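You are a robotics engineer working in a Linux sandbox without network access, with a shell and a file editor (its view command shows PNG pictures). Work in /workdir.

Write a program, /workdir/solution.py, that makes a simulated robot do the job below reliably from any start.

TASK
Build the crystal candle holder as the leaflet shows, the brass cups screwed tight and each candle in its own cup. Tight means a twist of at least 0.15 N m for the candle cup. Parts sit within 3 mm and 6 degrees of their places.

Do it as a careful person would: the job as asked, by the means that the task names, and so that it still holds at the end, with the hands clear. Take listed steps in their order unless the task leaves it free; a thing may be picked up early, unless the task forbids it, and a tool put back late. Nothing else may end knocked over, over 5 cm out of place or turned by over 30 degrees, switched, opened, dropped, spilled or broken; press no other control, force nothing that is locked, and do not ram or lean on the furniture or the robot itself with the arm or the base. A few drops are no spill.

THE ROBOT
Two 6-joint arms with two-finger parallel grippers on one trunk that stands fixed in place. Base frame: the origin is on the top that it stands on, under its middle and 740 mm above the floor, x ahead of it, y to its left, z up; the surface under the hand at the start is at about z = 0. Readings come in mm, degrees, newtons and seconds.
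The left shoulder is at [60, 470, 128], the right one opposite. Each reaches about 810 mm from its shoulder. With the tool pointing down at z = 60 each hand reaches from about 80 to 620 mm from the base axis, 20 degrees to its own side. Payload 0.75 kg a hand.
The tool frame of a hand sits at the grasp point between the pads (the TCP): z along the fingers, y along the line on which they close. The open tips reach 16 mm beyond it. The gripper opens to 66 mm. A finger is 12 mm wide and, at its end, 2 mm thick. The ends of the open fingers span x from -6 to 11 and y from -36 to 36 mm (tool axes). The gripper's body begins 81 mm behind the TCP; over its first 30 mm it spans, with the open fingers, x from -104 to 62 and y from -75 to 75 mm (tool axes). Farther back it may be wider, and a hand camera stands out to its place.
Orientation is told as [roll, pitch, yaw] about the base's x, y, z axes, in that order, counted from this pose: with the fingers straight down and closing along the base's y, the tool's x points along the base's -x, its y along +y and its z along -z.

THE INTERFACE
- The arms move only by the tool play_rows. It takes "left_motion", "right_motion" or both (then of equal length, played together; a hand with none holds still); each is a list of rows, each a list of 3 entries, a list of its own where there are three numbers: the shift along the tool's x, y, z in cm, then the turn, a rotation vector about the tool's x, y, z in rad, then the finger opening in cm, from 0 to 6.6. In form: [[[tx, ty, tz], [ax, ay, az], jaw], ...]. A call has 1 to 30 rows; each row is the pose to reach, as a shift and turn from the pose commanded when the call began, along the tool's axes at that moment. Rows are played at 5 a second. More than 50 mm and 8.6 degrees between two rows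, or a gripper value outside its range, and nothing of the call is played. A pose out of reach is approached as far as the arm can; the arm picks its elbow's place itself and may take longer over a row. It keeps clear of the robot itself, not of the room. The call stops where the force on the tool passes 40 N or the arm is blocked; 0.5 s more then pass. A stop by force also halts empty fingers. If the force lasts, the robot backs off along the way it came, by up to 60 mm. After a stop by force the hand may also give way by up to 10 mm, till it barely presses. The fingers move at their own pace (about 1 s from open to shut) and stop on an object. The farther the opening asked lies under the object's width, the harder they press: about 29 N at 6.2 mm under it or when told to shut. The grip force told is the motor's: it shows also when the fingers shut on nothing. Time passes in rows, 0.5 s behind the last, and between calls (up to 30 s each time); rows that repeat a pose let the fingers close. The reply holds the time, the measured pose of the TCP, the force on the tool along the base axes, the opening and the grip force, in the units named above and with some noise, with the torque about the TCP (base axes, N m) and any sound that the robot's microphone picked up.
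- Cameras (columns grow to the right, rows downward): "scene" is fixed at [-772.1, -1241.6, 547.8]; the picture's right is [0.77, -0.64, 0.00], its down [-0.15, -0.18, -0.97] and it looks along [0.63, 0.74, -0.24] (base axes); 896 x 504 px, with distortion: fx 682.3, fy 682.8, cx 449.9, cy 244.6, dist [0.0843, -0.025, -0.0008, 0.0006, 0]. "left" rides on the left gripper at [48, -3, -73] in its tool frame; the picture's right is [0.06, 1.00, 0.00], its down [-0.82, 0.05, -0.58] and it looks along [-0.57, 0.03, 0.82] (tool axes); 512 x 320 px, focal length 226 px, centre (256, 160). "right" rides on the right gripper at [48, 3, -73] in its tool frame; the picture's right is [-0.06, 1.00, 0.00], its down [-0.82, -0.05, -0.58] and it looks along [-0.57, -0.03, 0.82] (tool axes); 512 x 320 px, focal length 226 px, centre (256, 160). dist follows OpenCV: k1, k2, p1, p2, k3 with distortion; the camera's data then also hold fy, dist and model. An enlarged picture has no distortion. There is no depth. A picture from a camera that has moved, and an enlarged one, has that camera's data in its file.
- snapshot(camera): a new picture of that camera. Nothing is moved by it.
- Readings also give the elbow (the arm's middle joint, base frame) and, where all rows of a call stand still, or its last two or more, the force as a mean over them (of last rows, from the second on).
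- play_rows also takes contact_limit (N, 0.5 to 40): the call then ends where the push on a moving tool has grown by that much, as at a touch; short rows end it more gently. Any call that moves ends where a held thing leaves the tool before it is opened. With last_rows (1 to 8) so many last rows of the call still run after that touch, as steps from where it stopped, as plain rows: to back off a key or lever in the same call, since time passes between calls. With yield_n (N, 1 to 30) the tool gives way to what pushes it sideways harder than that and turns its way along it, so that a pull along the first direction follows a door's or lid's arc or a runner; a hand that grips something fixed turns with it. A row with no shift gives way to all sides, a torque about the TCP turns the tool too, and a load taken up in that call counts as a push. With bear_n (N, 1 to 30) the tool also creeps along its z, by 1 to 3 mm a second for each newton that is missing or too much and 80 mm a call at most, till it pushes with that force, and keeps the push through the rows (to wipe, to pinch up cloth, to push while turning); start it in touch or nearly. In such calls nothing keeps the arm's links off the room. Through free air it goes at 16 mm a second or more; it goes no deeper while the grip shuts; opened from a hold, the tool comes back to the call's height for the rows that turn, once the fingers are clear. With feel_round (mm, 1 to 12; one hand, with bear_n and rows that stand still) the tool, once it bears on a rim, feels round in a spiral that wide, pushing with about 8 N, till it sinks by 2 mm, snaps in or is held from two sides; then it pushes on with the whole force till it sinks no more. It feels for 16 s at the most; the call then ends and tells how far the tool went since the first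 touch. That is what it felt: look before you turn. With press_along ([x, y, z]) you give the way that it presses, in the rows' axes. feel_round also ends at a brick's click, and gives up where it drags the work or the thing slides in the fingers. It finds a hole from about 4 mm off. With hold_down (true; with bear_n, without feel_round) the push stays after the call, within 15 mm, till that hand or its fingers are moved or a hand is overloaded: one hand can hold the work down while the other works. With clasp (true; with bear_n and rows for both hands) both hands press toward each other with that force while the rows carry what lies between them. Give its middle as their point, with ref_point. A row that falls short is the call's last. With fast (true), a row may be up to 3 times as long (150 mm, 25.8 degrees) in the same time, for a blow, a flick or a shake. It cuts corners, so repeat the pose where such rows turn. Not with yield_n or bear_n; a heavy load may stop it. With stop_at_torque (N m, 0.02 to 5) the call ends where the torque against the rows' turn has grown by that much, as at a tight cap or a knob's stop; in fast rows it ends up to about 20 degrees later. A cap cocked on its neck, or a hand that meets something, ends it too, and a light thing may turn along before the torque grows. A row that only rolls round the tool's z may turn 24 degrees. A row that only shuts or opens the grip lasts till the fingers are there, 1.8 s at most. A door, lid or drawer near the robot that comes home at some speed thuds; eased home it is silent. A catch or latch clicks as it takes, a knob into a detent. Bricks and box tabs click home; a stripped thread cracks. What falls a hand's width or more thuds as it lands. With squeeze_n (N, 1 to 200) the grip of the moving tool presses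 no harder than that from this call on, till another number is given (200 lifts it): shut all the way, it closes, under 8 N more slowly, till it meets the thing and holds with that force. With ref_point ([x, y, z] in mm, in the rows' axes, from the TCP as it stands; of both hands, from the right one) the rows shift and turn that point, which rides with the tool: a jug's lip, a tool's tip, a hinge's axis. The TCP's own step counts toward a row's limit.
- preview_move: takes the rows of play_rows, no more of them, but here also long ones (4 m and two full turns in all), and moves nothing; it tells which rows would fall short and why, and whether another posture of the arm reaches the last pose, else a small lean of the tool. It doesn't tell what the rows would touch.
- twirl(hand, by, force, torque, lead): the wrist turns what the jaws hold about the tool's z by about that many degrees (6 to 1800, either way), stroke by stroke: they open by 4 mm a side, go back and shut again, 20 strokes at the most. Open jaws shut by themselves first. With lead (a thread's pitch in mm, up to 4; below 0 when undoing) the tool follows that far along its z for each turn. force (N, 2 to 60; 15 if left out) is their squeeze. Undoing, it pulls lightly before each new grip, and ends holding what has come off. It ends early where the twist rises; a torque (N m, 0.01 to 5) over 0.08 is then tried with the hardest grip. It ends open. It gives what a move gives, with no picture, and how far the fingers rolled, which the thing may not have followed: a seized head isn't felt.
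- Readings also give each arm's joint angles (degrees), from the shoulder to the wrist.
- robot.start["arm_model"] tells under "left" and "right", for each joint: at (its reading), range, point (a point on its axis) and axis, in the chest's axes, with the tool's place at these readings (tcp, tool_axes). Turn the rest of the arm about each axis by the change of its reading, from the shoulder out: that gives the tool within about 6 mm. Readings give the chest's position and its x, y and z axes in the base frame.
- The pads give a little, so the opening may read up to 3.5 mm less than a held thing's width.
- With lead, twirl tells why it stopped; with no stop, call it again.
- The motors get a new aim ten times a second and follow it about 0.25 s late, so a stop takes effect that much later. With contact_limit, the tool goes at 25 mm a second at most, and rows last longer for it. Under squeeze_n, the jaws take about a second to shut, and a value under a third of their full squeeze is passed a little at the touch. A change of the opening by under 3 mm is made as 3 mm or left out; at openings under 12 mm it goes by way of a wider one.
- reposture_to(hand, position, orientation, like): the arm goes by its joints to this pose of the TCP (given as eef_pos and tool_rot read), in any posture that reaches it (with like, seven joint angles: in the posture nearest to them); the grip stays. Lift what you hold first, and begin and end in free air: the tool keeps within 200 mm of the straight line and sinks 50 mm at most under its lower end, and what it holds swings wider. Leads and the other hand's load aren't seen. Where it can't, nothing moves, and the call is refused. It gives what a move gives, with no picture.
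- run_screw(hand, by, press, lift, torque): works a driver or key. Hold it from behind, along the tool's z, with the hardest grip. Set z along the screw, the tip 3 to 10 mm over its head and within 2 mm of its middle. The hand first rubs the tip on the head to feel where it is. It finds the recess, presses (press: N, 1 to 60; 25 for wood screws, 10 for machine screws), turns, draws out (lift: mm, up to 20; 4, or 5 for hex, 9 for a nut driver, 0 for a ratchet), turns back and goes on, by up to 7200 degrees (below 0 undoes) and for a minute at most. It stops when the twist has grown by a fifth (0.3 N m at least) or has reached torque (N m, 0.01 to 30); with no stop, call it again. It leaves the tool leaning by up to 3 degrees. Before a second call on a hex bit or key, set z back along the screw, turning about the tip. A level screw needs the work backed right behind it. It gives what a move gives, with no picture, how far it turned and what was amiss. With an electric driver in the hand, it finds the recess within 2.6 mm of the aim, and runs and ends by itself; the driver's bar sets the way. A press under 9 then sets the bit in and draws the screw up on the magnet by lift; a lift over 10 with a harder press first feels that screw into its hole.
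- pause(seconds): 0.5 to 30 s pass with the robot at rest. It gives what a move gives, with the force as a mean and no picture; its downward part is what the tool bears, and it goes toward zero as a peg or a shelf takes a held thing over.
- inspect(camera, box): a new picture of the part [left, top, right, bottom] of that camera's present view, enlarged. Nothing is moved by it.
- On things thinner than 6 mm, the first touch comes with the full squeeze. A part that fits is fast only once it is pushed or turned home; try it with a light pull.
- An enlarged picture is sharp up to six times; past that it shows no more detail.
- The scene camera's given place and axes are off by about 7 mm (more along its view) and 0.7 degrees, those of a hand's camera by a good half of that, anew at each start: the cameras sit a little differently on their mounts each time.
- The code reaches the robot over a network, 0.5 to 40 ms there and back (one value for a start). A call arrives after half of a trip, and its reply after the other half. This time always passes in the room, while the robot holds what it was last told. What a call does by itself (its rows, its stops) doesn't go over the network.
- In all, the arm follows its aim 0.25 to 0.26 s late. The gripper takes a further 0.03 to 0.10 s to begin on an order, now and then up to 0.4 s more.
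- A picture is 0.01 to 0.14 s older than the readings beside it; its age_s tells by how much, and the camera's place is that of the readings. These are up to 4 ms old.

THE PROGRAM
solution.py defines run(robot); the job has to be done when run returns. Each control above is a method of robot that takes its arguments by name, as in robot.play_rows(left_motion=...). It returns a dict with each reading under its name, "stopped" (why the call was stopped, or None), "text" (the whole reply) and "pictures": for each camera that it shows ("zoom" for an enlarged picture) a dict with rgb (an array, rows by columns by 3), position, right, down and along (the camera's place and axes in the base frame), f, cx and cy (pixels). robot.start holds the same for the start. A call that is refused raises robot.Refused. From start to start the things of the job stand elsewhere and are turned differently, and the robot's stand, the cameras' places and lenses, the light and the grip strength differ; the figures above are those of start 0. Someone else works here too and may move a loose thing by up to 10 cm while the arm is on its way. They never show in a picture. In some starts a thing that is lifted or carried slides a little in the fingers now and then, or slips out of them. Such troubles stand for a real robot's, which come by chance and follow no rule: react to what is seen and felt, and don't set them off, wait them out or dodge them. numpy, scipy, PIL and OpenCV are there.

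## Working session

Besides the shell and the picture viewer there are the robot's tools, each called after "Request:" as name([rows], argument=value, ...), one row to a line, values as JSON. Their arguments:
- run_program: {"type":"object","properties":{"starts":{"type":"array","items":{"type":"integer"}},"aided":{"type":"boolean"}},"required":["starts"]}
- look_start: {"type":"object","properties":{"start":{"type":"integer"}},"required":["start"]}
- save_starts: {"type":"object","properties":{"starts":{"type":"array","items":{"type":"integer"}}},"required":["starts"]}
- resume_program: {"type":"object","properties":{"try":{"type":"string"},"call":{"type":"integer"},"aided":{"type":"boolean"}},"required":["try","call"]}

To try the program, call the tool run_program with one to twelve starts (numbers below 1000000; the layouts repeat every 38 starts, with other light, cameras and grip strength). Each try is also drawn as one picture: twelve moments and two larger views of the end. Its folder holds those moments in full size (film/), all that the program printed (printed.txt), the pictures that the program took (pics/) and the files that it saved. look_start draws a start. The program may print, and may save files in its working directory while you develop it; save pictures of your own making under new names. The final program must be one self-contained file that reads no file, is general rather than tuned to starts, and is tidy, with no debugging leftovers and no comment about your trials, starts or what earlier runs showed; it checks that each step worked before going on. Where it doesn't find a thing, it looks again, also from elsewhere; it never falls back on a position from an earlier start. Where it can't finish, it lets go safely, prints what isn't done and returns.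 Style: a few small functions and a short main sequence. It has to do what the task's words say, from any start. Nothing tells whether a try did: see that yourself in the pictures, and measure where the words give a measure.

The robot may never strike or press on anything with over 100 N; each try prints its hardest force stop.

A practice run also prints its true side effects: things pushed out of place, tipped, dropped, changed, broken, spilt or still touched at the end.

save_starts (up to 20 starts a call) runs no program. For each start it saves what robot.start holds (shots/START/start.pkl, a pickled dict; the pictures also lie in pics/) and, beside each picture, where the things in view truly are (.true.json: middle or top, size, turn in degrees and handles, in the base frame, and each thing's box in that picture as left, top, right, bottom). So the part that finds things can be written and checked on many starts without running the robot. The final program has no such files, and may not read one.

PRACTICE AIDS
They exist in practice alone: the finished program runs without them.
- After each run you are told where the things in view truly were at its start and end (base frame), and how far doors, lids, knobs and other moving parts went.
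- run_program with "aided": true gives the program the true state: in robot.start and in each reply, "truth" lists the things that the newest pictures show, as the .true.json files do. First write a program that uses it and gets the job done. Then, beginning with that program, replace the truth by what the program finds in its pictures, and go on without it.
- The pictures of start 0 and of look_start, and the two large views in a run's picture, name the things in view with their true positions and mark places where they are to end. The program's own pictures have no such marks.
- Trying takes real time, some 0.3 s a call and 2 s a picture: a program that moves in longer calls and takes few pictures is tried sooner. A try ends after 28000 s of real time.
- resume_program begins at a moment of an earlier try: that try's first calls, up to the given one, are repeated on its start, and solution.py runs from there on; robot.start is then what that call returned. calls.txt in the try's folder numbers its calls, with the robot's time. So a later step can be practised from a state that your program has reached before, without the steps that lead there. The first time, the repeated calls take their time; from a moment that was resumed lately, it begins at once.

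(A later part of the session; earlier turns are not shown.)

```bash
cd /workdir; sed -n 1011,1312p final.py
```

```text
    blobs, _ = ndimage.label((tinted(pictures, level(mat, PLAN) + 12, waxy, 4) > 0.55) & vacant)
    places = [PLAN[blobs == blob].mean(0) for blob, size in enumerate(np.bincount(blobs.ravel())) if 15 < size < 800]
    candles = [examine([CANDLE], place, mat, showing(pictures, [*place, 20]), reach=20) for place in places]
    return sorted((candle for candle in candles if candle.score > 0.42), key=lambda candle: -candle.score)


# ---------------------------------------------------------------- what is where

STEPS = [(BALL, "tall"), (BALL, "medium"), (BALL, "short"), (SPOOL, "tall"), (SPOOL, "medium"), (BALL, "tall"),
         (BALL, "medium"), (SPOOL, "tall"), (BALL, "tall"), (DISH, "tall"), (DISH, "medium"), (DISH, "short"),
         (CUP, "short"), (CUP, "medium"), (CUP, "tall"), (CANDLE, "short"), (CANDLE, "medium"), (CANDLE, "tall")]
STOCK = {BALL: 6, SPOOL: 3, DISH: 3, CUP: 3, CANDLE: 3}
COLOURS = dict(medium="green", tall="cream", short="pink")  # from the least red to the reddest
THREAD = 3.5  # how far above its seat a cup rests before it is screwed


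class Bench:
    """The things on the bench, as far as the pictures have shown them."""

    def __init__(self, pictures):
        self.mat = find_mat(pictures)
        self.rods = find_rods(pictures, self.mat)
        self.origin = self.rods["tall"].centre.copy()
        self.slots, self.leaflet = find_slots(pictures, self.mat), find_leaflet(pictures, self.origin)
        self.stacks = {name: [] for name in self.rods}
        self.seen, self.candles, self.empty, self.setbacks = [], {}, [], 0
        self.take_stock(pictures)

    def holder(self):
        """The rods, their collars and all that has been put on them."""
        rods = list(self.rods.values())
        return rods + [Part(COLLAR, [*rod.centre[:2], COLLAR_TOP]) for rod in rods] + sum(self.stacks.values(), [])

    def remaining(self):
        """The steps that are still to be done."""
        return [(shape, rod) for n, (shape, rod) in enumerate(STEPS)
                if sum(earlier == rod for _, earlier in STEPS[:n]) >= len(self.stacks[rod])]

    def built(self):
        """The bench as it will be when only the candles are left to do."""
        later = copy.copy(self)
        later.stacks = {rod: list(stack) for rod, stack in self.stacks.items()}
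        for shape, rod in self.remaining():
            if shape is not CANDLE:
                later.stacks[rod].append(later.seat(shape, rod))
        return later

    def follow_holder(self, pictures):
        """Find the holder again, which may have been pushed."""
        parts, pivot = self.holder(), self.rods["tall"].centre
        turns = [frame(pivot - R @ pivot, R) for R in map(turn, np.outer(rad(np.arange(-15, 16, 3)), UP))]
        finds = [search([part.moved(T) for part in parts], pictures, 40, 2.5) for T in turns]
        for part, found in zip(parts, fit(max(finds, key=lambda found: found[0].score), pictures, SLIDING)):
            part.centre[:2] = found.centre[:2]

    def take_stock(self, pictures):
        """Find the parts that are still loose; candles get their names by the order of their colours."""
        vacant = distances(plan_points(22.0), self.furniture()) > 10
        self.seen = [part for part in find_loose(pictures, self.mat, vacant)
                     if distances(part.centre, self.furniture()) > part.shape.radius - 3]
        self.seen.sort(key=lambda part: -part.score * 0.6 ** sum(norm(part.centre - spot) < 20 for spot in self.empty))
        colours = [colour for rod, colour in COLOURS.items() if CANDLE not in (part.shape for part in self.stacks[rod])]
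        candles = [candle for candle in (refit(slot, pictures, 2) for slot in self.slots) if candle.score > 0.18]
        if len(candles) < len(colours):
            candles += find_stray_candles(pictures, self.mat, vacant)
        candles = sorted(candles[:len(colours)], key=lambda candle: redness(candle, pictures))
        self.candles = dict(zip(colours if len(candles) == len(colours) else itertools.count(), candles))

    def loose(self, shape):
        """The likeliest of the parts seen, as many as there are left of their kind."""
        used = sum(part.shape is shape for stack in self.stacks.values() for part in stack)
        return [part for part in self.seen if part.shape is shape][:STOCK[shape] - used]

    def lying_about(self):
        return [part for shape in STOCK for part in self.loose(shape)] + list(self.candles.values())

    def parts_for(self, shape, rod):
        if shape is CANDLE:
            return [candle for colour, candle in self.candles.items() if colour == COLOURS[rod]]
        return self.loose(shape)

    def base(self):
        medium, tall, short = (rod.centre * [1, 1, 0] for rod in self.rods.values())
        return block(tall, [0, 102, 29], 48, swing(Y, medium - short))

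    def furniture(self):
        """The base, the rack, the leaflet, the window, the wall, the bench's edge, and the robot's mast and feet."""
        x, y, _ = self.origin
        blocks = [self.base(), block([*self.slots[1].centre[:2], 0], [23, 73, 38]),
                  block(apply(self.leaflet, [80, 0, 128]), [10, 216, 155], R=self.leaflet[:3, :3] @ turn(rad(30) * Y)),
                  block(apply(self.leaflet, [135, 0, 0]), [60, 214, 130], R=self.leaflet[:3, :3]),
                  box([x + 310, -900, 0], [1500, 900, 900]), box([-900, y + 575, 0], [1500, 900, 900]),
                  box([-900, -900, 0], [x - 440, 900, 22]), block([-5, 0, 0], [0, 0, 600], 50)]
        for x, y, _ in SHOULDER.values():
            blocks += [block([x, y, 0], [0, 0, 28], 105), block([x, y, 0], [0, 0, 175], 58),
                       block([x - 110, y, 0], [70, 75, 90])]
        return blocks

    def ground(self):
        return [box([-900, -900, -100], [1500, 900, 0]), box([*self.mat[0], -100], [*self.mat[1], MAT_TOP])]

    def obstacles(self, arm, without=None):
        parts = self.lying_about() + self.holder()
        other_arm = block(-SHOULDER[arm.side] * Y, [600, 120, 600])
        return self.furniture() + self.ground() + [other_arm] + [envelope(p) for p in parts if p is not without]

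    def seat(self, shape, rod, raised=0.0):
        """Where the next part on this rod belongs."""
        rise = {BALL: 38, SPOOL: 14, DISH: 8, CUP: 15}
        floor = COLLAR_TOP + sum(rise[part.shape] for part in self.stacks[rod])
        return Part(shape, [*self.rods[rod].centre[:2], floor - shape.bottom + raised])

    def rod_under(self, goal):
        return next((name for name, rod in self.rods.items() if norm(rod.centre[:2] - goal.centre[:2]) < 10), None)

    def entry(self, goal):
        """How far above its goal a part meets the rod's tip or the cup's rim."""
        rod = self.rod_under(goal)
        if rod is None:
            return 0.0
        return self.rods[rod].centre[2] + 25.5 * (goal.shape is CANDLE) - goal.centre[2] - goal.shape.bottom

    def free_spots(self, shape, tilt=0):
        """The shape, standing or tilted, at places with room round them; first those that both arms reach."""
        places = PLAN[::5, ::5].reshape(-1, 2)
        places = places[np.all([level(self.mat, places + step) == level(self.mat, places) for step in (-35, 35)], 0)]
        things = self.furniture() + [envelope(part) for part in self.lying_about()]
        room = distances(np.c_[places, np.full(len(places), 20.0)], things) - max(shape.radius, shape.top)
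        far = np.max([norm(places - shoulder[:2], axis=1) for shoulder in SHOULDER.values()], axis=0)
        spots = []
        for i in np.argsort(far - 3 * np.minimum(room, 60) + 2 * np.maximum(0, 160 - norm(places, axis=1))):
            if room[i] > 20 and places[i, 0] > 60 and all(norm(places[i] - spot) > 45 for spot in spots):
                spots.append(places[i])
        return [resting(shape, spot, level(self.mat, spot), rad(azimuth), rad(tilt))
                for spot in spots for azimuth in (range(0, 360, 60) if tilt else [0])]

    def add(self, part, rod):
        """Note a part, meant for this rod, that has been put down on the bench."""
        if part.shape is CANDLE:
            self.candles[COLOURS[rod]] = part
        else:
            self.seen.insert(0, part)

    def replace(self, old, new):
        """Note that a part has turned up elsewhere, or (None) that it is no longer loose."""
        self.seen = [new if part is old else part for part in self.seen if new or part is not old]
        self.candles = {colour: new if candle is old else candle for colour, candle in self.candles.items()
                        if new or candle is not old}


# ---------------------------------------------------------------- choosing how to hold a part

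# A grip: a height on the part's axis, that point's x and z in the tool's axes, and the angle between axis and tool.
# Grips at a slant let a rod pass the gripper's body, give more reach, and stand a lying part up.
SLANTS = (0, 8, -8, 15, -15, 25, -30, 35, 45, 55)
SHALLOW = [(np.clip(slant / 8, 0, 4.5), min(11, 8.5 + abs(slant) / 10), slant) for slant in SLANTS]
STEEP = [(0, 10.5, 45), (0, 10.5, 55), (4.5, 11, -45), (4.5, 11, -55), (0, 10, 75), (2, 9.5, -75)]
CROSSWISE = [(2, 9.5, slant) for slant in (90, -90, 105, -105)]
GRIPS = {BALL: [(0, 0, 6, slant) for slant in SLANTS], SPOOL: [(4, *grip) for grip in SHALLOW + STEEP[2:]],
         DISH: [(4.2, *grip) for grip in SHALLOW],
         CUP: [(7, 0, 7, slant) for slant in SLANTS] + [(7, *grip) for grip in STEEP[2:] + CROSSWISE],
         CANDLE: [(22, 0, 4, slant) for slant in SLANTS[:-2]] + [(5, *grip) for grip in STEEP + CROSSWISE]}
AZIMUTHS = rad(np.arange(0, 360, 15))
LOOK_BACK, LIFT, HOVER, RETREAT = 65.0, 35.0, 15.0, 45.0


def backed(T, distance):
    return shifted(T, -distance * T[:3, 2])


def opening(shape):
    return min(OPEN, 2 * shape.radius + 14)


def lean(axis):
    return turn(np.arctan2(axis[1], axis[0]) * UP) @ turn(angle(axis, UP) * Y)


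def grasp_pose(part, grip, azimuth):
    height, x, z, slant = grip
    R = lean(part.axis) @ turn(azimuth * UP) @ turn(-rad(slant) * Y) @ DOWN
    return frame(part.centre + height * part.axis - R @ [x, 0, z], R)


def ease(arm, poses, jaw, blocks):
    """How comfortably the arm takes these poses: up to 1, and 0 where it cannot."""
    way = np.array([arm.joints(T) for T in poses])
    slack = joint_room(way).min()
    if slack < 3 or np.abs(np.diff(way, axis=0)).max() > 1:
        return 0.0
    tips, rest = (room.min() for room in clearances(arm, way, hand_spheres(jaw), blocks))
    if tips < 1 or rest < 3:
        return 0.0
    return min(1, slack / 20) * min(1, 0.3 + rest / 22) * min(1, 0.6 + tips / 15)


def near(blocks, point):
    """The blocks that matter for work at this point: those close by, and the tall ones."""
    return [b for b in blocks if distances(point, [b]) < 200 or b[2] + b[5] > 80]


def holding(held, goal, azimuth):
    """The tool pose that has the held part (given in the tool's axes) at the goal."""
    R = lean(goal.axis) @ turn(azimuth * UP) @ swing(DOWN @ held.axis, UP) @ DOWN
    return frame(goal.centre - R @ held.centre, R)


def ways_to_take(bench, arm, part, grip):
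    """The tool poses in which the arm can take the part with this grip, each with its ease."""
    def rating(T):
        poses = [backed(T, LOOK_BACK), backed(T, 30), backed(T, 12), T, shifted(T, LIFT * UP)]
        return ease(arm, poses, opening(part.shape), blocks) if T[2, 2] < -0.5 else 0.0

    blocks, ways = near(bench.obstacles(arm, without=part), part.centre), []
    sides = [part, Part(part.shape, part.centre, -part.axis)] if part.shape in SYMMETRIC else [part]
    for side, azimuth in itertools.product((side for side in sides if side.axis[2] > -0.7), AZIMUTHS):
        poses = [grasp_pose(side, grip, azimuth + nudge) for nudge in rad([0, -5, 5])]
        ways.append(max(((rating(T), T) for T in poses), key=lambda way: way[0]))
    return [way for way in ways if way[0] > 0]


def way_to_put(bench, arm, held, goal):
    """The ease and the azimuth of the best way to bring the held part down to its goal."""
    blocks, ways = near(bench.obstacles(arm), goal.centre), [(0.0, 0.0)]
    for azimuth in AZIMUTHS:
        T = holding(held, goal, azimuth)
        if T[2, 2] > -0.15:
            continue
        poses = [arm.eased(shifted(T, (bench.entry(goal) + HOVER) * UP))]
        poses += [shifted(T, up * UP) for up in np.linspace(bench.entry(goal) + 2, 0, 4)]
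        poses += [arm.eased(backed(T, distance)) for distance in (20, RETREAT)]
        ways.append((ease(arm, poses, opening(goal.shape), blocks), azimuth))
    return max(ways)


Plan = collections.namedtuple("Plan", "ease arm part pose goal")


def plans(bench, arms, parts, goal):
    """Ways to bring one of the parts to the goal in one go, easiest first; after a setback, in a looser order."""
    found = []
    for arm, grip in itertools.product(arms, GRIPS[goal.shape]):
        held, slant = goal.moved(inverse(grasp_pose(goal, grip, 0))), grip[3]
        liking = (1 - 0.002 * abs(slant - 10)) * (0.6 if goal.axis[2] > 0.5 and abs(slant) > 60 else 1)
        put_ease = liking * way_to_put(bench, arm, held, goal)[0]
        for part in parts if put_ease > 0 else ():
            whim = np.random.uniform(max(0.5, 1 - 0.2 * bench.setbacks), 1)
            found += [Plan(put_ease * take_ease * whim, arm, part, T, goal)
                      for take_ease, T in ways_to_take(bench, arm, part, grip)]
    return sorted(found, key=lambda plan: -plan.ease)


def detours(bench, arms, parts, goal):
    """Ways to put one of the parts on a free spot, upright or lying, from which it can be brought to the goal."""
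    found, spots = [], bench.free_spots(goal.shape)[:12]
    if any(part.axis[2] < 0.5 for part in parts):
        spots += bench.free_spots(goal.shape, tilt=90)[:24]
    for spot in spots if parts else ():
        onward = plans(bench, arms, [spot], goal)
        if onward:
            first = plans(bench, arms, parts, spot)
            found += [plan._replace(ease=plan.ease * onward[0].ease) for plan in first]
            if first and first[0].ease * onward[0].ease > 0.6:
                break
    return sorted(found, key=lambda plan: -plan.ease)


def rescues(bench, arms):
    """Ways to move a part away from the holder in good time, where the growing stacks would shut it in."""
    built = bench.built()
    for part in (part for shape in STOCK for part in bench.loose(shape)):
        if distances(part.centre, [bench.base()]) < 65:
            grips = itertools.product(arms, GRIPS[part.shape])
            later = max((way[0] for arm, grip in grips for way in ways_to_take(built, arm, part, grip)), default=0)
            for spot in bench.free_spots(part.shape)[:1] if later < 0.4 else ():
                yield from (plan for plan in detours(bench, arms, [part], spot)[:30] if plan.ease > later)


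def candidates(bench, arms, parts, goal):
    """Plans in the order in which they are tried, each with the room that it is to leave to the arm's own base."""
    yield from ((plan, 10) for plan in rescues(bench, arms))
    direct = plans(bench, arms, parts, goal)
    easy = [plan for plan in direct if plan.ease > 0.3][:30]
    yield from ((plan, 10) for plan in easy)
    others = detours(bench, arms, parts, goal)[:60] + [plan for plan in direct if plan.ease <= 0.3][:30]
    yield from ((plan, 10) for plan in others)
    yield from ((plan, 0) for plan in easy + others)


def way_to_screw(bench, arm, cup):
    """The ease of working on the cup from above, the pose in which strokes begin, and their angle."""
    q = arm.joints(arm.eased(frame(cup.centre + 16 * UP, DOWN), bend=32))
    circle = [np.r_[q[:5], wrist] for wrist in rad(np.arange(-115, 116, 5))]
    tips, rest = clearances(arm, circle, hand_spheres(opening(CUP)), near(bench.obstacles(arm), cup.centre))
    runs, _ = ndimage.label((tips > 1) & (rest > 9))
    if not runs.any() or joint_room(circle[0]) < 3:
        return 0.0, None, 0.0
    longest = np.nonzero(runs == np.bincount(runs)[1:].argmax() + 1)[0]
    T, stroke = arm.pose_at(circle[longest[0]]), circle[longest[-1]][5] - circle[longest[0]][5]
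    return min(stroke, 2) * min(1, joint_room(circle[0]) / 25) / (1 + 20 * angle(T[:3, 2], -UP)), T, stroke
```

```bash
cd /workdir; sed -n 1313,1714p final.py
```

```text
# ---------------------------------------------------------------- handling the parts

class Replan(Trouble):
    """A part lies otherwise than was thought."""


def travel(bench, arm, goal):
    """Go to these joint readings, clear of everything."""
    for route in itertools.islice(routes(arm, goal, hand_spheres(arm.jaw, arm.held), bench.obstacles(arm)), 12):
        if arm.may_go(spaced(route)):
            return arm.follow(route[1:])
    raise Trouble(f"the {arm.side} arm has no free way")


def park(bench, arms, but=None):
    for arm in arms:
        if arm is not but and np.abs(arm.joints() - PARKED).max() > rad(3):
            travel(bench, arm, PARKED)


def choose(bench, arms, parts, goal):
    """A plan that the robot accepts, with the route to its first look."""
    for plan, margin in candidates(bench, arms, parts, goal):
        arm = plan.arm
        park(bench, arms, but=arm)
        arm.jaw, look = opening(plan.part.shape), backed(plan.pose, LOOK_BACK)
        T = shifted(plan.pose, margin * (unit((SHOULDER[arm.side] - plan.part.centre) * [1, 1, 0]) - UP))
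        for route in itertools.islice(routes(arm, arm.joints(look), hand_spheres(OPEN), bench.obstacles(arm)), 1):
            if arm.may_go(spaced(route), arm.line(look, T) + arm.line(T, shifted(T, (LIFT + 10 + margin) * UP))):
                return plan, route
    raise Trouble(f"no {goal.shape.name} is within reach")


def holds(arm):
    return arm.held is not None and -7 < arm.width() - 2 * arm.held.shape.radius < 2.5


def locate(bench, part, pictures):
    """The part as these close pictures show it."""
    seen = refit(part, pictures, 2)
    if part.shape is not CANDLE or part.axis[2] < 1:
        seen = max(seen, examine([part.shape], part.centre[:2], bench.mat, pictures, reach=10, step=0.7), key=merit)
    end_on = Part(BALL, seen.centre, unit(pictures[-1].eye - seen.centre))  # no straight edges, which the grid has too
    if fit_part(end_on if part.shape is BALL else seen, pictures[-1:], freedom(1.5)).score < 0.2:
        bench.empty.append(part.centre)
        raise Trouble(f"a {part.shape.name} is not where it was seen")
    bench.replace(part, seen)
    alike = abs(seen.axis @ part.axis) if part.shape in SYMMETRIC else seen.axis @ part.axis
    if norm(seen.centre - part.centre) > 6 or alike < np.cos(rad(12)):
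        raise Replan
    return seen


def take(bench, plan, route):
    """Look at the part on the way in, grip it and lift it."""
    arm, part, T, pictures = plan.arm, plan.part, plan.pose, []
    arm.follow(route[1:])
    for back in (LOOK_BACK, 25):
        arm.settle(backed(T, back), within=4, step=15)
        pictures.append(arm.look_at(part.centre, max(part.shape.radius + 20, part.shape.top + 8)))
        seen = locate(bench, part, pictures)
        R = swing(part.axis * np.sign(part.axis @ seen.axis), seen.axis)
        T, part = frame(seen.centre + R @ (T[:3, 3] - part.centre), R @ T[:3, :3]), seen
    arm.settle(T, within=1.0)
    arm.set_jaw(0, squeeze_n=200)
    arm.held = part.moved(inverse(arm.pose()))
    arm.held.centre[1] = 0
    if part.shape in SYMMETRIC and arm.held.axis[2] > 0:
        arm.held.axis = -arm.held.axis
    if not holds(arm):
        raise Trouble(f"the {arm.side} hand has missed the {part.shape.name}")
    bench.replace(part, None)
    arm.straight(shifted(T, LIFT * UP), step=10)


def look_in_hand(arm):
    """Note where the part now sits between the fingers, in which it may have slid or turned."""
    if not holds(arm):
        raise Trouble(f"the {arm.side} hand has lost its part")
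    shape = arm.held.shape
    picture = arm.look_at(apply(arm.pose(), arm.held.centre), max(shape.radius, shape.top) + 15)
    picture.clear = picture.seamless > 0
    R, expected = picture.tool[:3, :3].T, arm.held.moved(picture.tool)
    spread = np.block([[R * [[2], [0.5], [2]], np.zeros((3, 3))], [np.zeros((2, 3)), R[:2] * [[0.015], [0.05]]]])

    def best_of(*offsets):
        guesses = [arm.held.nudged([x, 0, z, 0, tilt, 0]) for x, z, tilt in itertools.product(*offsets)]
        measure = outermost if shape is BALL else agreement
        return max((fit([guess.moved(picture.tool)], [picture], spread, measure)[0] for guess in guesses), key=worth)

    def worth(part):
        return part.score - 0.006 * norm(part.centre - expected.centre) - 0.2 * angle(part.axis, expected.axis)

    best = best_of((-4, 0, 4), (-4, 0, 4), (-0.2, 0, 0.2))
    if best.score < 0.36 or norm(best.centre - expected.centre) > 4:
        tilts = np.linspace(-0.4, 0.4, 5) if shape is BALL else np.linspace(-1.4, 1.4, 15)
        best = max(best, best_of(range(-12, 13, 4), range(-8, 21, 4), tilts), key=worth)
    arm.held = best.moved(inverse(picture.tool))


def back_away(arm):
    """Draw the open hand back along its fingers."""
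    clear = arm.eased(backed(arm.pose(), RETREAT))
    arm.straight(clear, step=10)
    if gap(arm.pose(), clear)[0] > 20:
        raise Trouble(f"the {arm.side} hand has not come clear")


def let_go(arm, shape):
    arm.set_jaw(opening(shape))
    arm.held = None
    back_away(arm)


def seated(goal, pictures, within=2.5):
    """The part as the pictures show it at its goal, or None if it is not there."""
    if goal.shape is CANDLE:
        seen, within = fit_part(goal, pictures, freedom(1, 0.02)), 6
    else:
        seen = fit_part(goal, pictures, freedom([1, 1, 2], 0.03))
    off = seen.centre - goal.centre
    plain = seen.score > (0.25 if len(pictures) == 1 else 0.19)
    return seen if plain and norm(off[:2]) < 4.5 and abs(off[2]) < within else None


def check_seat(arm, goal, within=2.5):
    seen = seated(goal, [arm.look_at(goal.centre, max(goal.shape.radius, goal.shape.top) + 15)], within)
    if seen is None:
        raise Trouble(f"the {goal.shape.name} is not in its place")
    return seen


def offset(arm, goal):
    """How far beside and how far above its goal the held part is."""
    off = apply(arm.pose(), arm.held.centre) - goal.centre
    return norm(off[:2]), off[2]


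def above(arm, goal, azimuth, height):
    """The tool pose that has the held part at this height above its goal."""
    return shifted(holding(arm.held, goal, azimuth), height * UP)


def line_up(bench, arm, goal):
    """Bring the held part just over the rod's tip, the cup or the free spot. Returns the hand's azimuth."""
    entry = bench.entry(goal)
    for _ in range(3):
        comfort, azimuth = way_to_put(bench, arm, arm.held, goal)
        if not comfort:
            break
        hover = arm.eased(above(arm, goal, azimuth, entry + HOVER))
        travel(bench, arm, arm.joints(hover))
        look_in_hand(arm)
        if gap(hover, arm.eased(above(arm, goal, azimuth, entry + HOVER)))[1] < rad(6):
            arm.settle(arm.eased(above(arm, goal, azimuth, entry + 7)), within=1.5, step=4)
            arm.settle(above(arm, goal, azimuth, entry + 2), within=0.8, step=3)
            return azimuth
    raise Trouble(f"the {goal.shape.name} sits badly in the hand")


def thread(arm, goal, azimuth, entry):
    """Start the held part onto its rod or into its cup; where it meets a rim, feel for the hole."""
    deepest = min(8, entry + 1)
    for depth in (1, 4, deepest):
        arm.straight(above(arm, goal, azimuth, entry - depth), step=2)
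    if offset(arm, goal)[1] > entry - deepest / 2:
        downward = (-UP @ arm.aim[:3, :3]).tolist()
        arm.call("play_rows", **arm.rows([arm.aim]), bear_n=4, feel_round=5, press_along=downward)
        arm.anchor()
    beside, height = offset(arm, goal)
    if beside > 5 or height > entry - deepest / 2 or not holds(arm):
        raise Trouble(f"the {goal.shape.name} does not go on")


def put(bench, arm, goal):
    """Bring the held part down to its goal (on a rod, in a cup or on the bench) and let go."""
    azimuth = line_up(bench, arm, goal)
    if bench.entry(goal):
        thread(arm, goal, azimuth, bench.entry(goal))
    down = shifted(arm.pose(), -(offset(arm, goal)[1] + 1) * UP)
    for _ in range(4):
        arm.straight(down, step=7)
        if offset(arm, goal)[1] < 1:
            break
    if offset(arm, goal)[0] > 7:
        raise Trouble(f"the {goal.shape.name} has come down beside its place")
    let_go(arm, goal.shape)


def bring(bench, arms, goal, rod):
    """Bring a part to the goal, by way of a free spot where it cannot be done in one go."""
    for _ in range(5):
        plan, route = choose(bench, arms, bench.parts_for(goal.shape, rod), goal)
        try:
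            take(bench, plan, route)
        except Replan:
            continue
        put(bench, plan.arm, plan.goal)
        seen = check_seat(plan.arm, plan.goal)
        if plan.goal is goal:
            return
        bench.add(seen, rod)
    raise Trouble(f"no {goal.shape.name} could be taken")


# ---------------------------------------------------------------- screwing the cups

SEATED, TIGHT, FIRM = 0.12, 0.27, 0.33  # N m; the last two as read, with the wrist's own friction in them


def grip_cup(arm, T, squeeze):
    arm.follow([arm.joints(T)])
    arm.settle(T, within=1.2, step=4)
    arm.set_jaw(0, squeeze_n=squeeze)
    if abs(arm.width() - 2 * CUP.radius) > 3:
        raise Trouble("the fingers have missed the cup")
    return arm.pose()


def strays(arm, start):
    """Fingers that slip on a seated cup roll the hand off to the side."""
    return norm((arm.pose() - start)[:2, 3]) > 4


def run_down(arm, T, stroke):
    """Turn the cup clockwise with a light grip, stroke by stroke, until it meets its seat."""
    for _ in range(int(rad(1500) / stroke)):
        start = grip_cup(arm, T, squeeze=16)
        met = arm.roll(stroke, sink=5.0, stop_at_torque=SEATED) or strays(arm, start)
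        arm.set_jaw(opening(CUP))
        if met:
            return


def tighten(arm, T):
    """Turn the cup in small steps with the full grip. Tells whether it has taken a tight twist."""
    start, twist = grip_cup(arm, T, squeeze=200), 0
    for _ in range(14):
        arm.roll(rad(3))
        twist = max(twist, arm.get("wrist_torque")[2])
        if twist > FIRM or strays(arm, start):
            break
    arm.set_jaw(opening(CUP))
    return twist > TIGHT and arm.get("wrist_torque")[2] < twist / 2  # what stays with open fingers is not the cup's


def screw(bench, arms, rod):
    """Screw the cup that rests on this rod down and tight."""
    cup = bench.stacks[rod][-1]
    (comfort, T, stroke), arm = max(((way_to_screw(bench, arm, cup), arm) for arm in arms), key=lambda way: way[0][0])
    if not comfort:
        raise Trouble(f"no hand can turn the {rod} cup")
    park(bench, arms, but=arm)
    arm.jaw, lookout = opening(CUP), arm.joints(arm.eased(backed(T, 32)))
    travel(bench, arm, lookout)
    T = shifted(T, (check_seat(arm, cup, within=6).centre - cup.centre) * [1, 1, 0])
    arm.settle(arm.eased(backed(T, 24)), within=2)
    for _ in range(5):
        run_down(arm, T, stroke)
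        if tighten(arm, T @ frame(0, turn(max(0, stroke / 2 - rad(15)) * UP))):
            let_go(arm, CUP)
            arm.follow([lookout])
            return check_seat(arm, cup)
    let_go(arm, CUP)
    raise Trouble(f"the {rod} cup does not get tight")


# ---------------------------------------------------------------- looking over the bench, and mishaps

def survey(arm, postures, go, scatter):
    """Pictures from these postures high over the bench; with a scatter, from other places each time."""
    views = []
    for posture in postures:
        change = np.random.uniform(-scatter, scatter, 6) * [1, 0.3, 0.3, 1, 1, 3]
        try:
            go(np.minimum(rad(posture + change), HIGHEST - 0.1))
            views.append(arm.look_around())
        except Trouble as trouble:
            print(trouble)
    go(PARKED)
    return views


def get_to_know(arms):
    """Raise the hands, calibrate the arms and find everything on the bench."""
    for arm in arms:
        arm.anchor()
        arm.follow([arm.joints() + rad([0, -25, 25, 0, 0, 0]) * (arm.joints()[2] < rad(50))])
        arm.straight(shifted(arm.pose(), UP * max(0, 280 - arm.pose()[2, 3])))
        arm.follow([PARKED])
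    for scatter in (0, 3, 3):
        try:
            views = [survey(arm, SURVEY[arm.side], lambda q: arm.follow([q]), scatter) for arm in arms]
            for arm, pictures in zip(arms, views):
                calibrate(arm, pictures)
            align(arms, sum(views, []))
            return Bench(sum(views, []))
        except Trouble as trouble:
            print(trouble)
    raise Trouble("the things on the bench could not be found")


def set_aside(bench, arm, rod):
    """Lift the held part off the rod that it may be on, and put it on a free spot, as upright as can be."""
    rise = bench.entry(arm.held.moved(arm.pose())) + HOVER
    with contextlib.suppress(Trouble):
        arm.straight(arm.eased(shifted(arm.pose(), max(rise, 0) * UP)), step=7)
    look_in_hand(arm)
    for tilt in (0, 20, 90, 45):
        for spot in bench.free_spots(arm.held.shape, tilt)[:40]:
            if way_to_put(bench, arm, arm.held, spot)[0] > 0.2:
                put(bench, arm, spot)
                return bench.add(spot, rod)
    raise Trouble(f"there is no place to put the {arm.held.shape.name} down")


def recover(bench, arms, rod):
    """Empty the hands and look over the bench again. Returns the new pictures."""
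    for _ in range(3):
        try:
            for arm in arms:
                arm.anchor()
                if holds(arm):
                    set_aside(bench, arm, rod)
                elif arm.jaw == 0:
                    let_go(arm, arm.held.shape if arm.held else CUP)
                elif distances(arm.pose()[:3, 3], bench.obstacles(arm)) < 15:
                    back_away(arm)
            park(bench, arms)
            pictures = []
            for arm in arms:
                postures = SURVEY[arm.side] + [HOLDER_VIEW[arm.side]]
                pictures += survey(arm, postures, functools.partial(travel, bench, arm), scatter=6)
            bench.follow_holder(pictures)
            return pictures
        except Trouble as trouble:
            print(trouble)
    raise Trouble("the hands could not be cleared")


def give_up(bench, arms):
    """Lower what a hand still holds until it rests on something, let go, and take the hands away."""
    for arm in arms:
        with contextlib.suppress(Trouble):
            if holds(arm):
                arm.straight(shifted(arm.pose(), -apply(arm.pose(), arm.held.centre)[2] * UP), step=8, contact_limit=10)
        with contextlib.suppress(Trouble):
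            if arm.jaw == 0:
                let_go(arm, BALL)
            park(bench, [arm])


# ---------------------------------------------------------------- the job

def assemble(bench, arms, shape, rod):
    """Put the next part on this rod, and screw it tight if it is a cup."""
    stack, below, loose = bench.stacks[rod], list(bench.stacks[rod]), THREAD * (shape is CUP)
    for bench.setbacks in range(6):
        try:
            for arm in arms:
                arm.anchor()
            if stack == below:
                bring(bench, arms, bench.seat(shape, rod, raised=loose), rod)
                stack.append(bench.seat(shape, rod))
            if shape is CUP:
                screw(bench, arms, rod)
            return
        except Trouble as trouble:
            print(trouble)
        pictures = recover(bench, arms, rod)
        stack[:] = below
        if seated(bench.seat(shape, rod, raised=loose / 2), pictures, within=2.5 + loose / 2):
            stack.append(bench.seat(shape, rod))
        bench.take_stock(pictures)
    raise Trouble(f"the {shape.name} could not be put on the {rod} rod")


def check_candles(bench, arms):
    """Look over the finished holder, and note a candle that has not stayed in its cup."""
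    pictures = recover(bench, arms, None)
    for stack in bench.stacks.values():
        if not seated(stack[-1], pictures):
            stack.pop()
            bench.take_stock(pictures)


def run(robot):
    arms, bench = [Arm(robot, side) for side in SHOULDER], None
    try:
        bench = get_to_know(arms)
        for _ in range(3):
            for shape, rod in bench.remaining():
                assemble(bench, arms, shape, rod)
            check_candles(bench, arms)
            if not bench.remaining():
                return
    except Trouble as trouble:
        print(trouble)
    if bench:
        give_up(bench, arms)
    left = bench.remaining() if bench else STEPS
    print("Not done:", ", ".join(f"{shape.name} on the {rod} rod" for shape, rod in left))
```

Request:
run_program(starts=[327,328,329,330,331,332], aided=false)

```text
start 327: the program ran to its end; ended at 1501 s after 1326 calls; force stops 0; side effects: none; picture: runs/049_start327/film.png
truly, at the start (base frame, mm): crystal ball middle [203.0, 320.0, 28.0], turned -117.0 degrees; spool spacer middle [169.0, -196.0, 13.0], turned 131.0 degrees; crystal ball middle [210.0, 77.0, 28.0], turned 36.0 degrees; drip dish middle [230.0, -180.0, 16.0], turned -90.0 degrees; green candle middle [220.0, -57.0, 59.0], turned -90.0 degrees; crystal ball middle [356.0, 392.0, 19.0], turned 47.0 degrees; crystal ball middle [310.0, 230.0, 28.0], turned -90.0 degrees; spool spacer middle [123.0, 202.0, 7.0], turned -34.0 degrees; crystal ball middle [381.0, 262.0, 28.0], turned -15.0 degrees; drip dish middle [351.0, -211.0, 16.0], turned 142.0 degrees; cream candle middle [220.0, -102.0, 59.0], turned -90.0 degrees; crystal ball middle [544.0, 302.0, 19.0], turned 0.0 degrees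; drip dish middle [530.0, -268.0, 7.0], turned 10.0 degrees; pink candle middle [220.0, -12.0, 59.0], turned -90.0 degrees; candle cup middle [271.0, -69.0, 26.0], turned 174.0 degrees; candle cup middle [117.0, -182.0, 17.0], turned 161.0 degrees
truly, at the end (base frame, mm): crystal ball middle [350.0, 127.0, 114.0], turned -149.0 degrees; spool spacer middle [350.0, 25.0, 88.0], turned 62.0 degrees; crystal ball middle [351.0, -74.0, 62.0], turned -39.0 degrees; drip dish middle [350.0, 26.0, 192.0], turned -135.0 degrees; green candle middle [350.0, 126.0, 201.0], turned 10.0 degrees; crystal ball middle [351.0, 26.0, 166.0], turned 1.0 degrees; spool spacer middle [351.0, 25.0, 140.0], turned -170.0 degrees; crystal ball middle [351.0, 26.0, 62.0], turned -131.0 degrees; spool spacer middle [351.0, 126.0, 88.0], turned 76.0 degrees; crystal ball middle [351.0, 126.0, 62.0], turned 56.0 degrees; drip dish middle [351.0, 125.0, 140.0], turned 87.0 degrees; cream candle middle [350.0, 26.0, 253.0], turned 15.0 degrees; crystal ball middle [351.0, 26.0, 114.0], turned 30.0 degrees; drip dish middle [350.0, -74.0, 88.0], turned 21.0 degrees; pink candle middle [350.0, -74.0, 149.0], turned 165.0 degrees; candle cup middle [351.0, 26.0, 210.0], turned 112.0 degrees
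a ball is not where it was seen

start 328: the program ran to its end; ended at 1852 s after 1756 calls; force stops 0; side effects: none; picture: runs/049_start328/film.png
truly, at the start (base frame, mm): crystal ball middle [107.0, 134.0, 19.0], turned -51.0 degrees; spool spacer middle [279.0, 265.0, 16.0], turned -106.0 degrees; crystal ball middle [261.0, 442.0, 19.0], turned -32.0 degrees; drip dish middle [406.0, -133.0, 16.0], turned 53.0 degrees; green candle middle [220.0, -7.0, 59.0], turned -90.0 degrees; crystal ball middle [204.0, 101.0, 28.0], turned -83.0 degrees; spool spacer middle [168.0, 332.0, 13.0], turned -37.0 degrees; crystal ball middle [244.0, 173.0, 28.0], turned 126.0 degrees; spool spacer middle [490.0, 406.0, 7.0], turned 15.0 degrees; crystal ball middle [421.0, 347.0, 28.0], turned -92.0 degrees; drip dish middle [555.0, -241.0, 7.0], turned -129.0 degrees; cream candle middle [220.0, -52.0, 59.0], turned -90.0 degrees; crystal ball middle [237.0, 332.0, 28.0], turned 51.0 degrees; drip dish middle [174.0, -239.0, 14.0], turned 133.0 degrees; pink candle middle [220.0, 38.0, 59.0], turned -90.0 degrees; candle cup middle [389.0, -231.0, 26.0], turned -171.0 degrees
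truly, at the end (base frame, mm): crystal ball middle [350.0, 76.0, 114.0], turned -36.0 degrees; spool spacer middle [349.0, 176.0, 88.0], turned 147.0 degrees; crystal ball middle [349.0, 176.0, 114.0], turned -50.0 degrees; drip dish middle [349.0, 176.0, 140.0], turned 23.0 degrees; green candle middle [349.0, 176.0, 201.0], turned 10.0 degrees; crystal ball middle [349.0, 76.0, 166.0], turned 17.0 degrees; spool spacer middle [349.0, 76.0, 88.0], turned 138.0 degrees; crystal ball middle [349.0, -24.0, 62.0], turned 52.0 degrees; spool spacer middle [349.0, 76.0, 140.0], turned 20.0 degrees; crystal ball middle [350.0, 75.0, 62.0], turned -142.0 degrees; drip dish middle [349.0, -24.0, 88.0], turned -124.0 degrees; cream candle middle [349.0, 76.0, 253.0], turned -119.0 degrees; crystal ball middle [350.0, 176.0, 62.0], turned -39.0 degrees; drip dish middle [350.0, 76.0, 192.0], turned 14.0 degrees; pink candle middle [349.0, -24.0, 149.0], turned -75.0 degrees; candle cup middle [350.0, 176.0, 158.0], turned -178.0 degrees
a spool is not where it was seen
the left arm was stopped: stopped in row 6 (left hand): the held thing left the tool; the commanded pose is now the measured one
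the left arm was stopped: stopped in row 5 (left hand): the held thing left the tool; the commanded pose is now the measured one

start 329: the program ran to its end; ended at 1625 s after 1344 calls; force stops 0; side effects: none; picture: runs/049_start329/film.png
truly, at the start (base frame, mm): crystal ball middle [269.0, 260.0, 28.0], turned -10.0 degrees; spool spacer middle [382.0, 318.0, 16.0], turned -59.0 degrees; crystal ball middle [44.0, 158.0, 19.0], turned 148.0 degrees; drip dish middle [179.0, -267.0, 16.0], turned 22.0 degrees; green candle middle [220.0, -57.0, 59.0], turned -90.0 degrees; crystal ball middle [124.0, 194.0, 19.0], turned -139.0 degrees; crystal ball middle [543.0, 343.0, 19.0], turned -155.0 degrees; spool spacer middle [303.0, 332.0, 16.0], turned -55.0 degrees; crystal ball middle [407.0, 218.0, 28.0], turned -41.0 degrees; drip dish middle [390.0, -173.0, 16.0], turned -116.0 degrees; cream candle middle [220.0, -102.0, 59.0], turned -90.0 degrees; crystal ball middle [67.0, 319.0, 19.0], turned -11.0 degrees; drip dish middle [475.0, -261.0, 7.0], turned -160.0 degrees; pink candle middle [220.0, -12.0, 59.0], turned -90.0 degrees; candle cup middle [116.0, -52.0, 17.0], turned -54.0 degrees; candle cup middle [459.0, -331.0, 17.0], turned 2.0 degrees
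truly, at the end (base frame, mm): crystal ball middle [351.0, 124.0, 62.0], turned -95.0 degrees; spool spacer middle [351.0, 24.0, 140.0], turned -79.0 degrees; crystal ball middle [351.0, 124.0, 114.0], turned 132.0 degrees; drip dish middle [350.0, 25.0, 192.0], turned 106.0 degrees; green candle middle [350.0, 124.0, 201.0], turned 10.0 degrees; crystal ball middle [350.0, -75.0, 62.0], turned 166.0 degrees; spool spacer middle [351.0, 124.0, 88.0], turned 33.0 degrees; crystal ball middle [351.0, 24.0, 62.0], turned -122.0 degrees; spool spacer middle [350.0, 24.0, 88.0], turned -57.0 degrees; crystal ball middle [351.0, 24.0, 114.0], turned 74.0 degrees; drip dish middle [351.0, 124.0, 140.0], turned 180.0 degrees; cream candle middle [350.0, 24.0, 253.0], turned 15.0 degrees; crystal ball middle [351.0, 24.0, 166.0], turned -86.0 degrees; drip dish middle [351.0, -75.0, 88.0], turned 30.0 degrees; pink candle middle [351.0, -75.0, 149.0], turned 165.0 degrees; candle cup middle [351.0, 124.0, 158.0], turned 62.0 degrees
a ball is not where it was seen

start 330: the program ran to its end; ended at 1347 s after 1119 calls; force stops 0; side effects: none; picture: runs/049_start330/film.png
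truly, at the start (base frame, mm): crystal ball middle [146.0, 358.0, 19.0], turned 144.0 degrees; spool spacer middle [236.0, -201.0, 16.0], turned -142.0 degrees; crystal ball middle [289.0, 284.0, 28.0], turned -171.0 degrees; drip dish middle [489.0, -217.0, 7.0], turned -62.0 degrees; green candle middle [220.0, -57.0, 59.0], turned -90.0 degrees; crystal ball middle [538.0, 370.0, 19.0], turned 59.0 degrees; spool spacer middle [303.0, 205.0, 16.0], turned 85.0 degrees; crystal ball middle [326.0, 390.0, 19.0], turned -174.0 degrees; spool spacer middle [131.0, 274.0, 7.0], turned 126.0 degrees; crystal ball middle [243.0, 174.0, 28.0], turned -152.0 degrees; drip dish middle [342.0, -185.0, 16.0], turned 164.0 degrees; cream candle middle [220.0, -102.0, 59.0], turned -90.0 degrees; drip dish middle [78.0, -280.0, 7.0], turned 176.0 degrees; pink candle middle [220.0, -12.0, 59.0], turned -90.0 degrees; candle cup middle [97.0, -199.0, 17.0], turned -81.0 degrees; candle cup middle [345.0, -321.0, 15.0], turned 2.0 degrees
truly, at the end (base frame, mm): crystal ball middle [351.0, 25.0, 166.0], turned 25.0 degrees; spool spacer middle [350.0, 25.0, 88.0], turned -127.0 degrees; crystal ball middle [350.0, 25.0, 62.0], turned 149.0 degrees; drip dish middle [350.0, 125.0, 140.0], turned -158.0 degrees; green candle middle [351.0, 126.0, 201.0], turned 10.0 degrees; crystal ball middle [351.0, 126.0, 62.0], turned 88.0 degrees; spool spacer middle [351.0, 125.0, 88.0], turned -180.0 degrees; crystal ball middle [351.0, 125.0, 114.0], turned 174.0 degrees; spool spacer middle [351.0, 25.0, 140.0], turned 155.0 degrees; crystal ball middle [351.0, 26.0, 114.0], turned 164.0 degrees; drip dish middle [350.0, 25.0, 192.0], turned -99.0 degrees; cream candle middle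 [350.0, 26.0, 253.0], turned 15.0 degrees; crystal ball middle [351.0, -74.0, 62.0], turned -95.0 degrees; drip dish middle [351.0, -74.0, 88.0], turned -1.0 degrees; pink candle middle [350.0, -75.0, 149.0], turned 165.0 degrees; candle cup middle [351.0, 126.0, 158.0], turned -15.0 degrees

start 331: the program ran to its end; ended at 2367 s after 2849 calls; force stops 0; side effects: none; picture: runs/049_start331/film.png
truly, at the start (base frame, mm): crystal ball middle [195.0, 397.0, 22.0], turned -65.0 degrees; spool spacer middle [318.0, 217.0, 16.0], turned -158.0 degrees; crystal ball middle [399.0, 331.0, 28.0], turned 31.0 degrees; drip dish middle [343.0, -264.0, 16.0], turned 55.0 degrees; green candle middle [220.0, -57.0, 59.0], turned -90.0 degrees; crystal ball middle [393.0, 236.0, 28.0], turned -163.0 degrees; spool spacer middle [262.0, 150.0, 16.0], turned -66.0 degrees; crystal ball middle [329.0, 417.0, 19.0], turned -1.0 degrees; spool spacer middle [131.0, -182.0, 7.0], turned -71.0 degrees; crystal ball middle [52.0, 141.0, 19.0], turned 79.0 degrees; drip dish middle [315.0, -180.0, 16.0], turned -90.0 degrees; cream candle middle [220.0, -102.0, 59.0], turned -90.0 degrees; crystal ball middle [566.0, 301.0, 19.0], turned 77.0 degrees; drip dish middle [230.0, -197.0, 16.0], turned 78.0 degrees; pink candle middle [220.0, -12.0, 59.0], turned -90.0 degrees; candle cup middle [508.0, -231.0, 17.0], turned -137.0 degrees
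truly, at the end (base frame, mm): crystal ball middle [350.0, 27.0, 166.0], turned 24.0 degrees; spool spacer middle [350.0, 28.0, 88.0], turned 173.0 degrees; crystal ball middle [350.0, 127.0, 62.0], turned 161.0 degrees; drip dish middle [350.0, -73.0, 88.0], turned -110.0 degrees; green candle middle [350.0, 127.0, 201.0], turned 11.0 degrees; crystal ball middle [350.0, 27.0, 114.0], turned -48.0 degrees; spool spacer middle [350.0, 128.0, 88.0], turned -45.0 degrees; crystal ball middle [350.0, 127.0, 114.0], turned -17.0 degrees; spool spacer middle [350.0, 26.0, 140.0], turned -21.0 degrees; crystal ball middle [350.0, -73.0, 62.0], turned 104.0 degrees; drip dish middle [350.0, 26.0, 192.0], turned -134.0 degrees; cream candle middle [350.0, 27.0, 253.0], turned 15.0 degrees; crystal ball middle [350.0, 27.0, 62.0], turned 102.0 degrees; drip dish middle [350.0, 127.0, 140.0], turned 1.0 degrees; pink candle middle [350.0, -73.0, 149.0], turned 165.0 degrees; candle cup middle [350.0, -73.0, 106.0], turned -100.0 degrees
the left arm was stopped: out of reach
the left arm was stopped: out of reach
the left arm was stopped: out of reach
the left arm was stopped: out of reach
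no ball could be taken

start 332: the program ran to its end; ended at 1481 s after 1216 calls; force stops 0; side effects: none; picture: runs/049_start332/film.png
truly, at the start (base frame, mm): crystal ball middle [176.0, 299.0, 19.0], turned 81.0 degrees; spool spacer middle [118.0, 122.0, 7.0], turned -123.0 degrees; crystal ball middle [239.0, 452.0, 19.0], turned 35.0 degrees; drip dish middle [343.0, -232.0, 16.0], turned -112.0 degrees; green candle middle [270.0, -7.0, 59.0], turned -90.0 degrees; crystal ball middle [448.0, 434.0, 19.0], turned -100.0 degrees; spool spacer middle [362.0, 344.0, 16.0], turned -47.0 degrees; crystal ball middle [283.0, 253.0, 28.0], turned 146.0 degrees; spool spacer middle [283.0, 138.0, 16.0], turned 166.0 degrees; crystal ball middle [635.0, 326.0, 19.0], turned 35.0 degrees; drip dish middle [120.0, -92.0, 7.0], turned -127.0 degrees; cream candle middle [270.0, -52.0, 59.0], turned -90.0 degrees; crystal ball middle [462.0, 310.0, 28.0], turned 135.0 degrees; drip dish middle [547.0, -226.0, 7.0], turned -84.0 degrees; pink candle middle [270.0, 38.0, 59.0], turned -90.0 degrees; candle cup middle [445.0, -151.0, 26.0], turned -176.0 degrees
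truly, at the end (base frame, mm): crystal ball middle [402.0, 74.0, 166.0], turned 64.0 degrees; spool spacer middle [402.0, 174.0, 88.0], turned 47.0 degrees; crystal ball middle [401.0, 74.0, 114.0], turned -80.0 degrees; drip dish middle [401.0, -26.0, 88.0], turned 34.0 degrees; green candle middle [401.0, 174.0, 201.0], turned 10.0 degrees; crystal ball middle [401.0, -27.0, 62.0], turned -40.0 degrees; spool spacer middle [401.0, 74.0, 140.0], turned 4.0 degrees; crystal ball middle [401.0, 74.0, 62.0], turned -144.0 degrees; spool spacer middle [401.0, 73.0, 88.0], turned 161.0 degrees; crystal ball middle [401.0, 174.0, 62.0], turned 70.0 degrees; drip dish middle [401.0, 74.0, 192.0], turned 28.0 degrees; cream candle middle [401.0, 74.0, 253.0], turned -106.0 degrees; crystal ball middle [402.0, 174.0, 114.0], turned 120.0 degrees; drip dish middle [401.0, 173.0, 140.0], turned 132.0 degrees; pink candle middle [401.0, -26.0, 149.0], turned -90.0 degrees; candle cup middle [401.0, 174.0, 158.0], turned 38.0 degrees
```

```bash
cd /workdir; cmp solution.py final.py && echo same; ls runs | tail -8; for s in 327 328 329 330 331 332; do echo == $s; cat runs/049_start$s/printed.txt; done; ls runs/049_start331; grep -n "out of reach\|left the tool" runs/049_start331/calls.txt runs/049_start328/calls.txt | cut -c1-260 | head -20
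```

```text
same
048_start324
048_start326
049_start327
049_start328
049_start329
049_start330
049_start331
049_start332
== 327
a ball is not where it was seen
== 328
a spool is not where it was seen
the left arm was stopped: stopped in row 6 (left hand): the held thing left the tool; the commanded pose is now the measured one
the left arm was stopped: stopped in row 5 (left hand): the held thing left the tool; the commanded pose is now the measured one
== 329
a ball is not where it was seen
== 330
== 331
the left arm was stopped: out of reach
the left arm was stopped: out of reach
the left arm was stopped: out of reach
the left arm was stopped: out of reach
no ball could be taken
== 332
calls.txt
film
film.png
pics
printed.txt
solution.py
```

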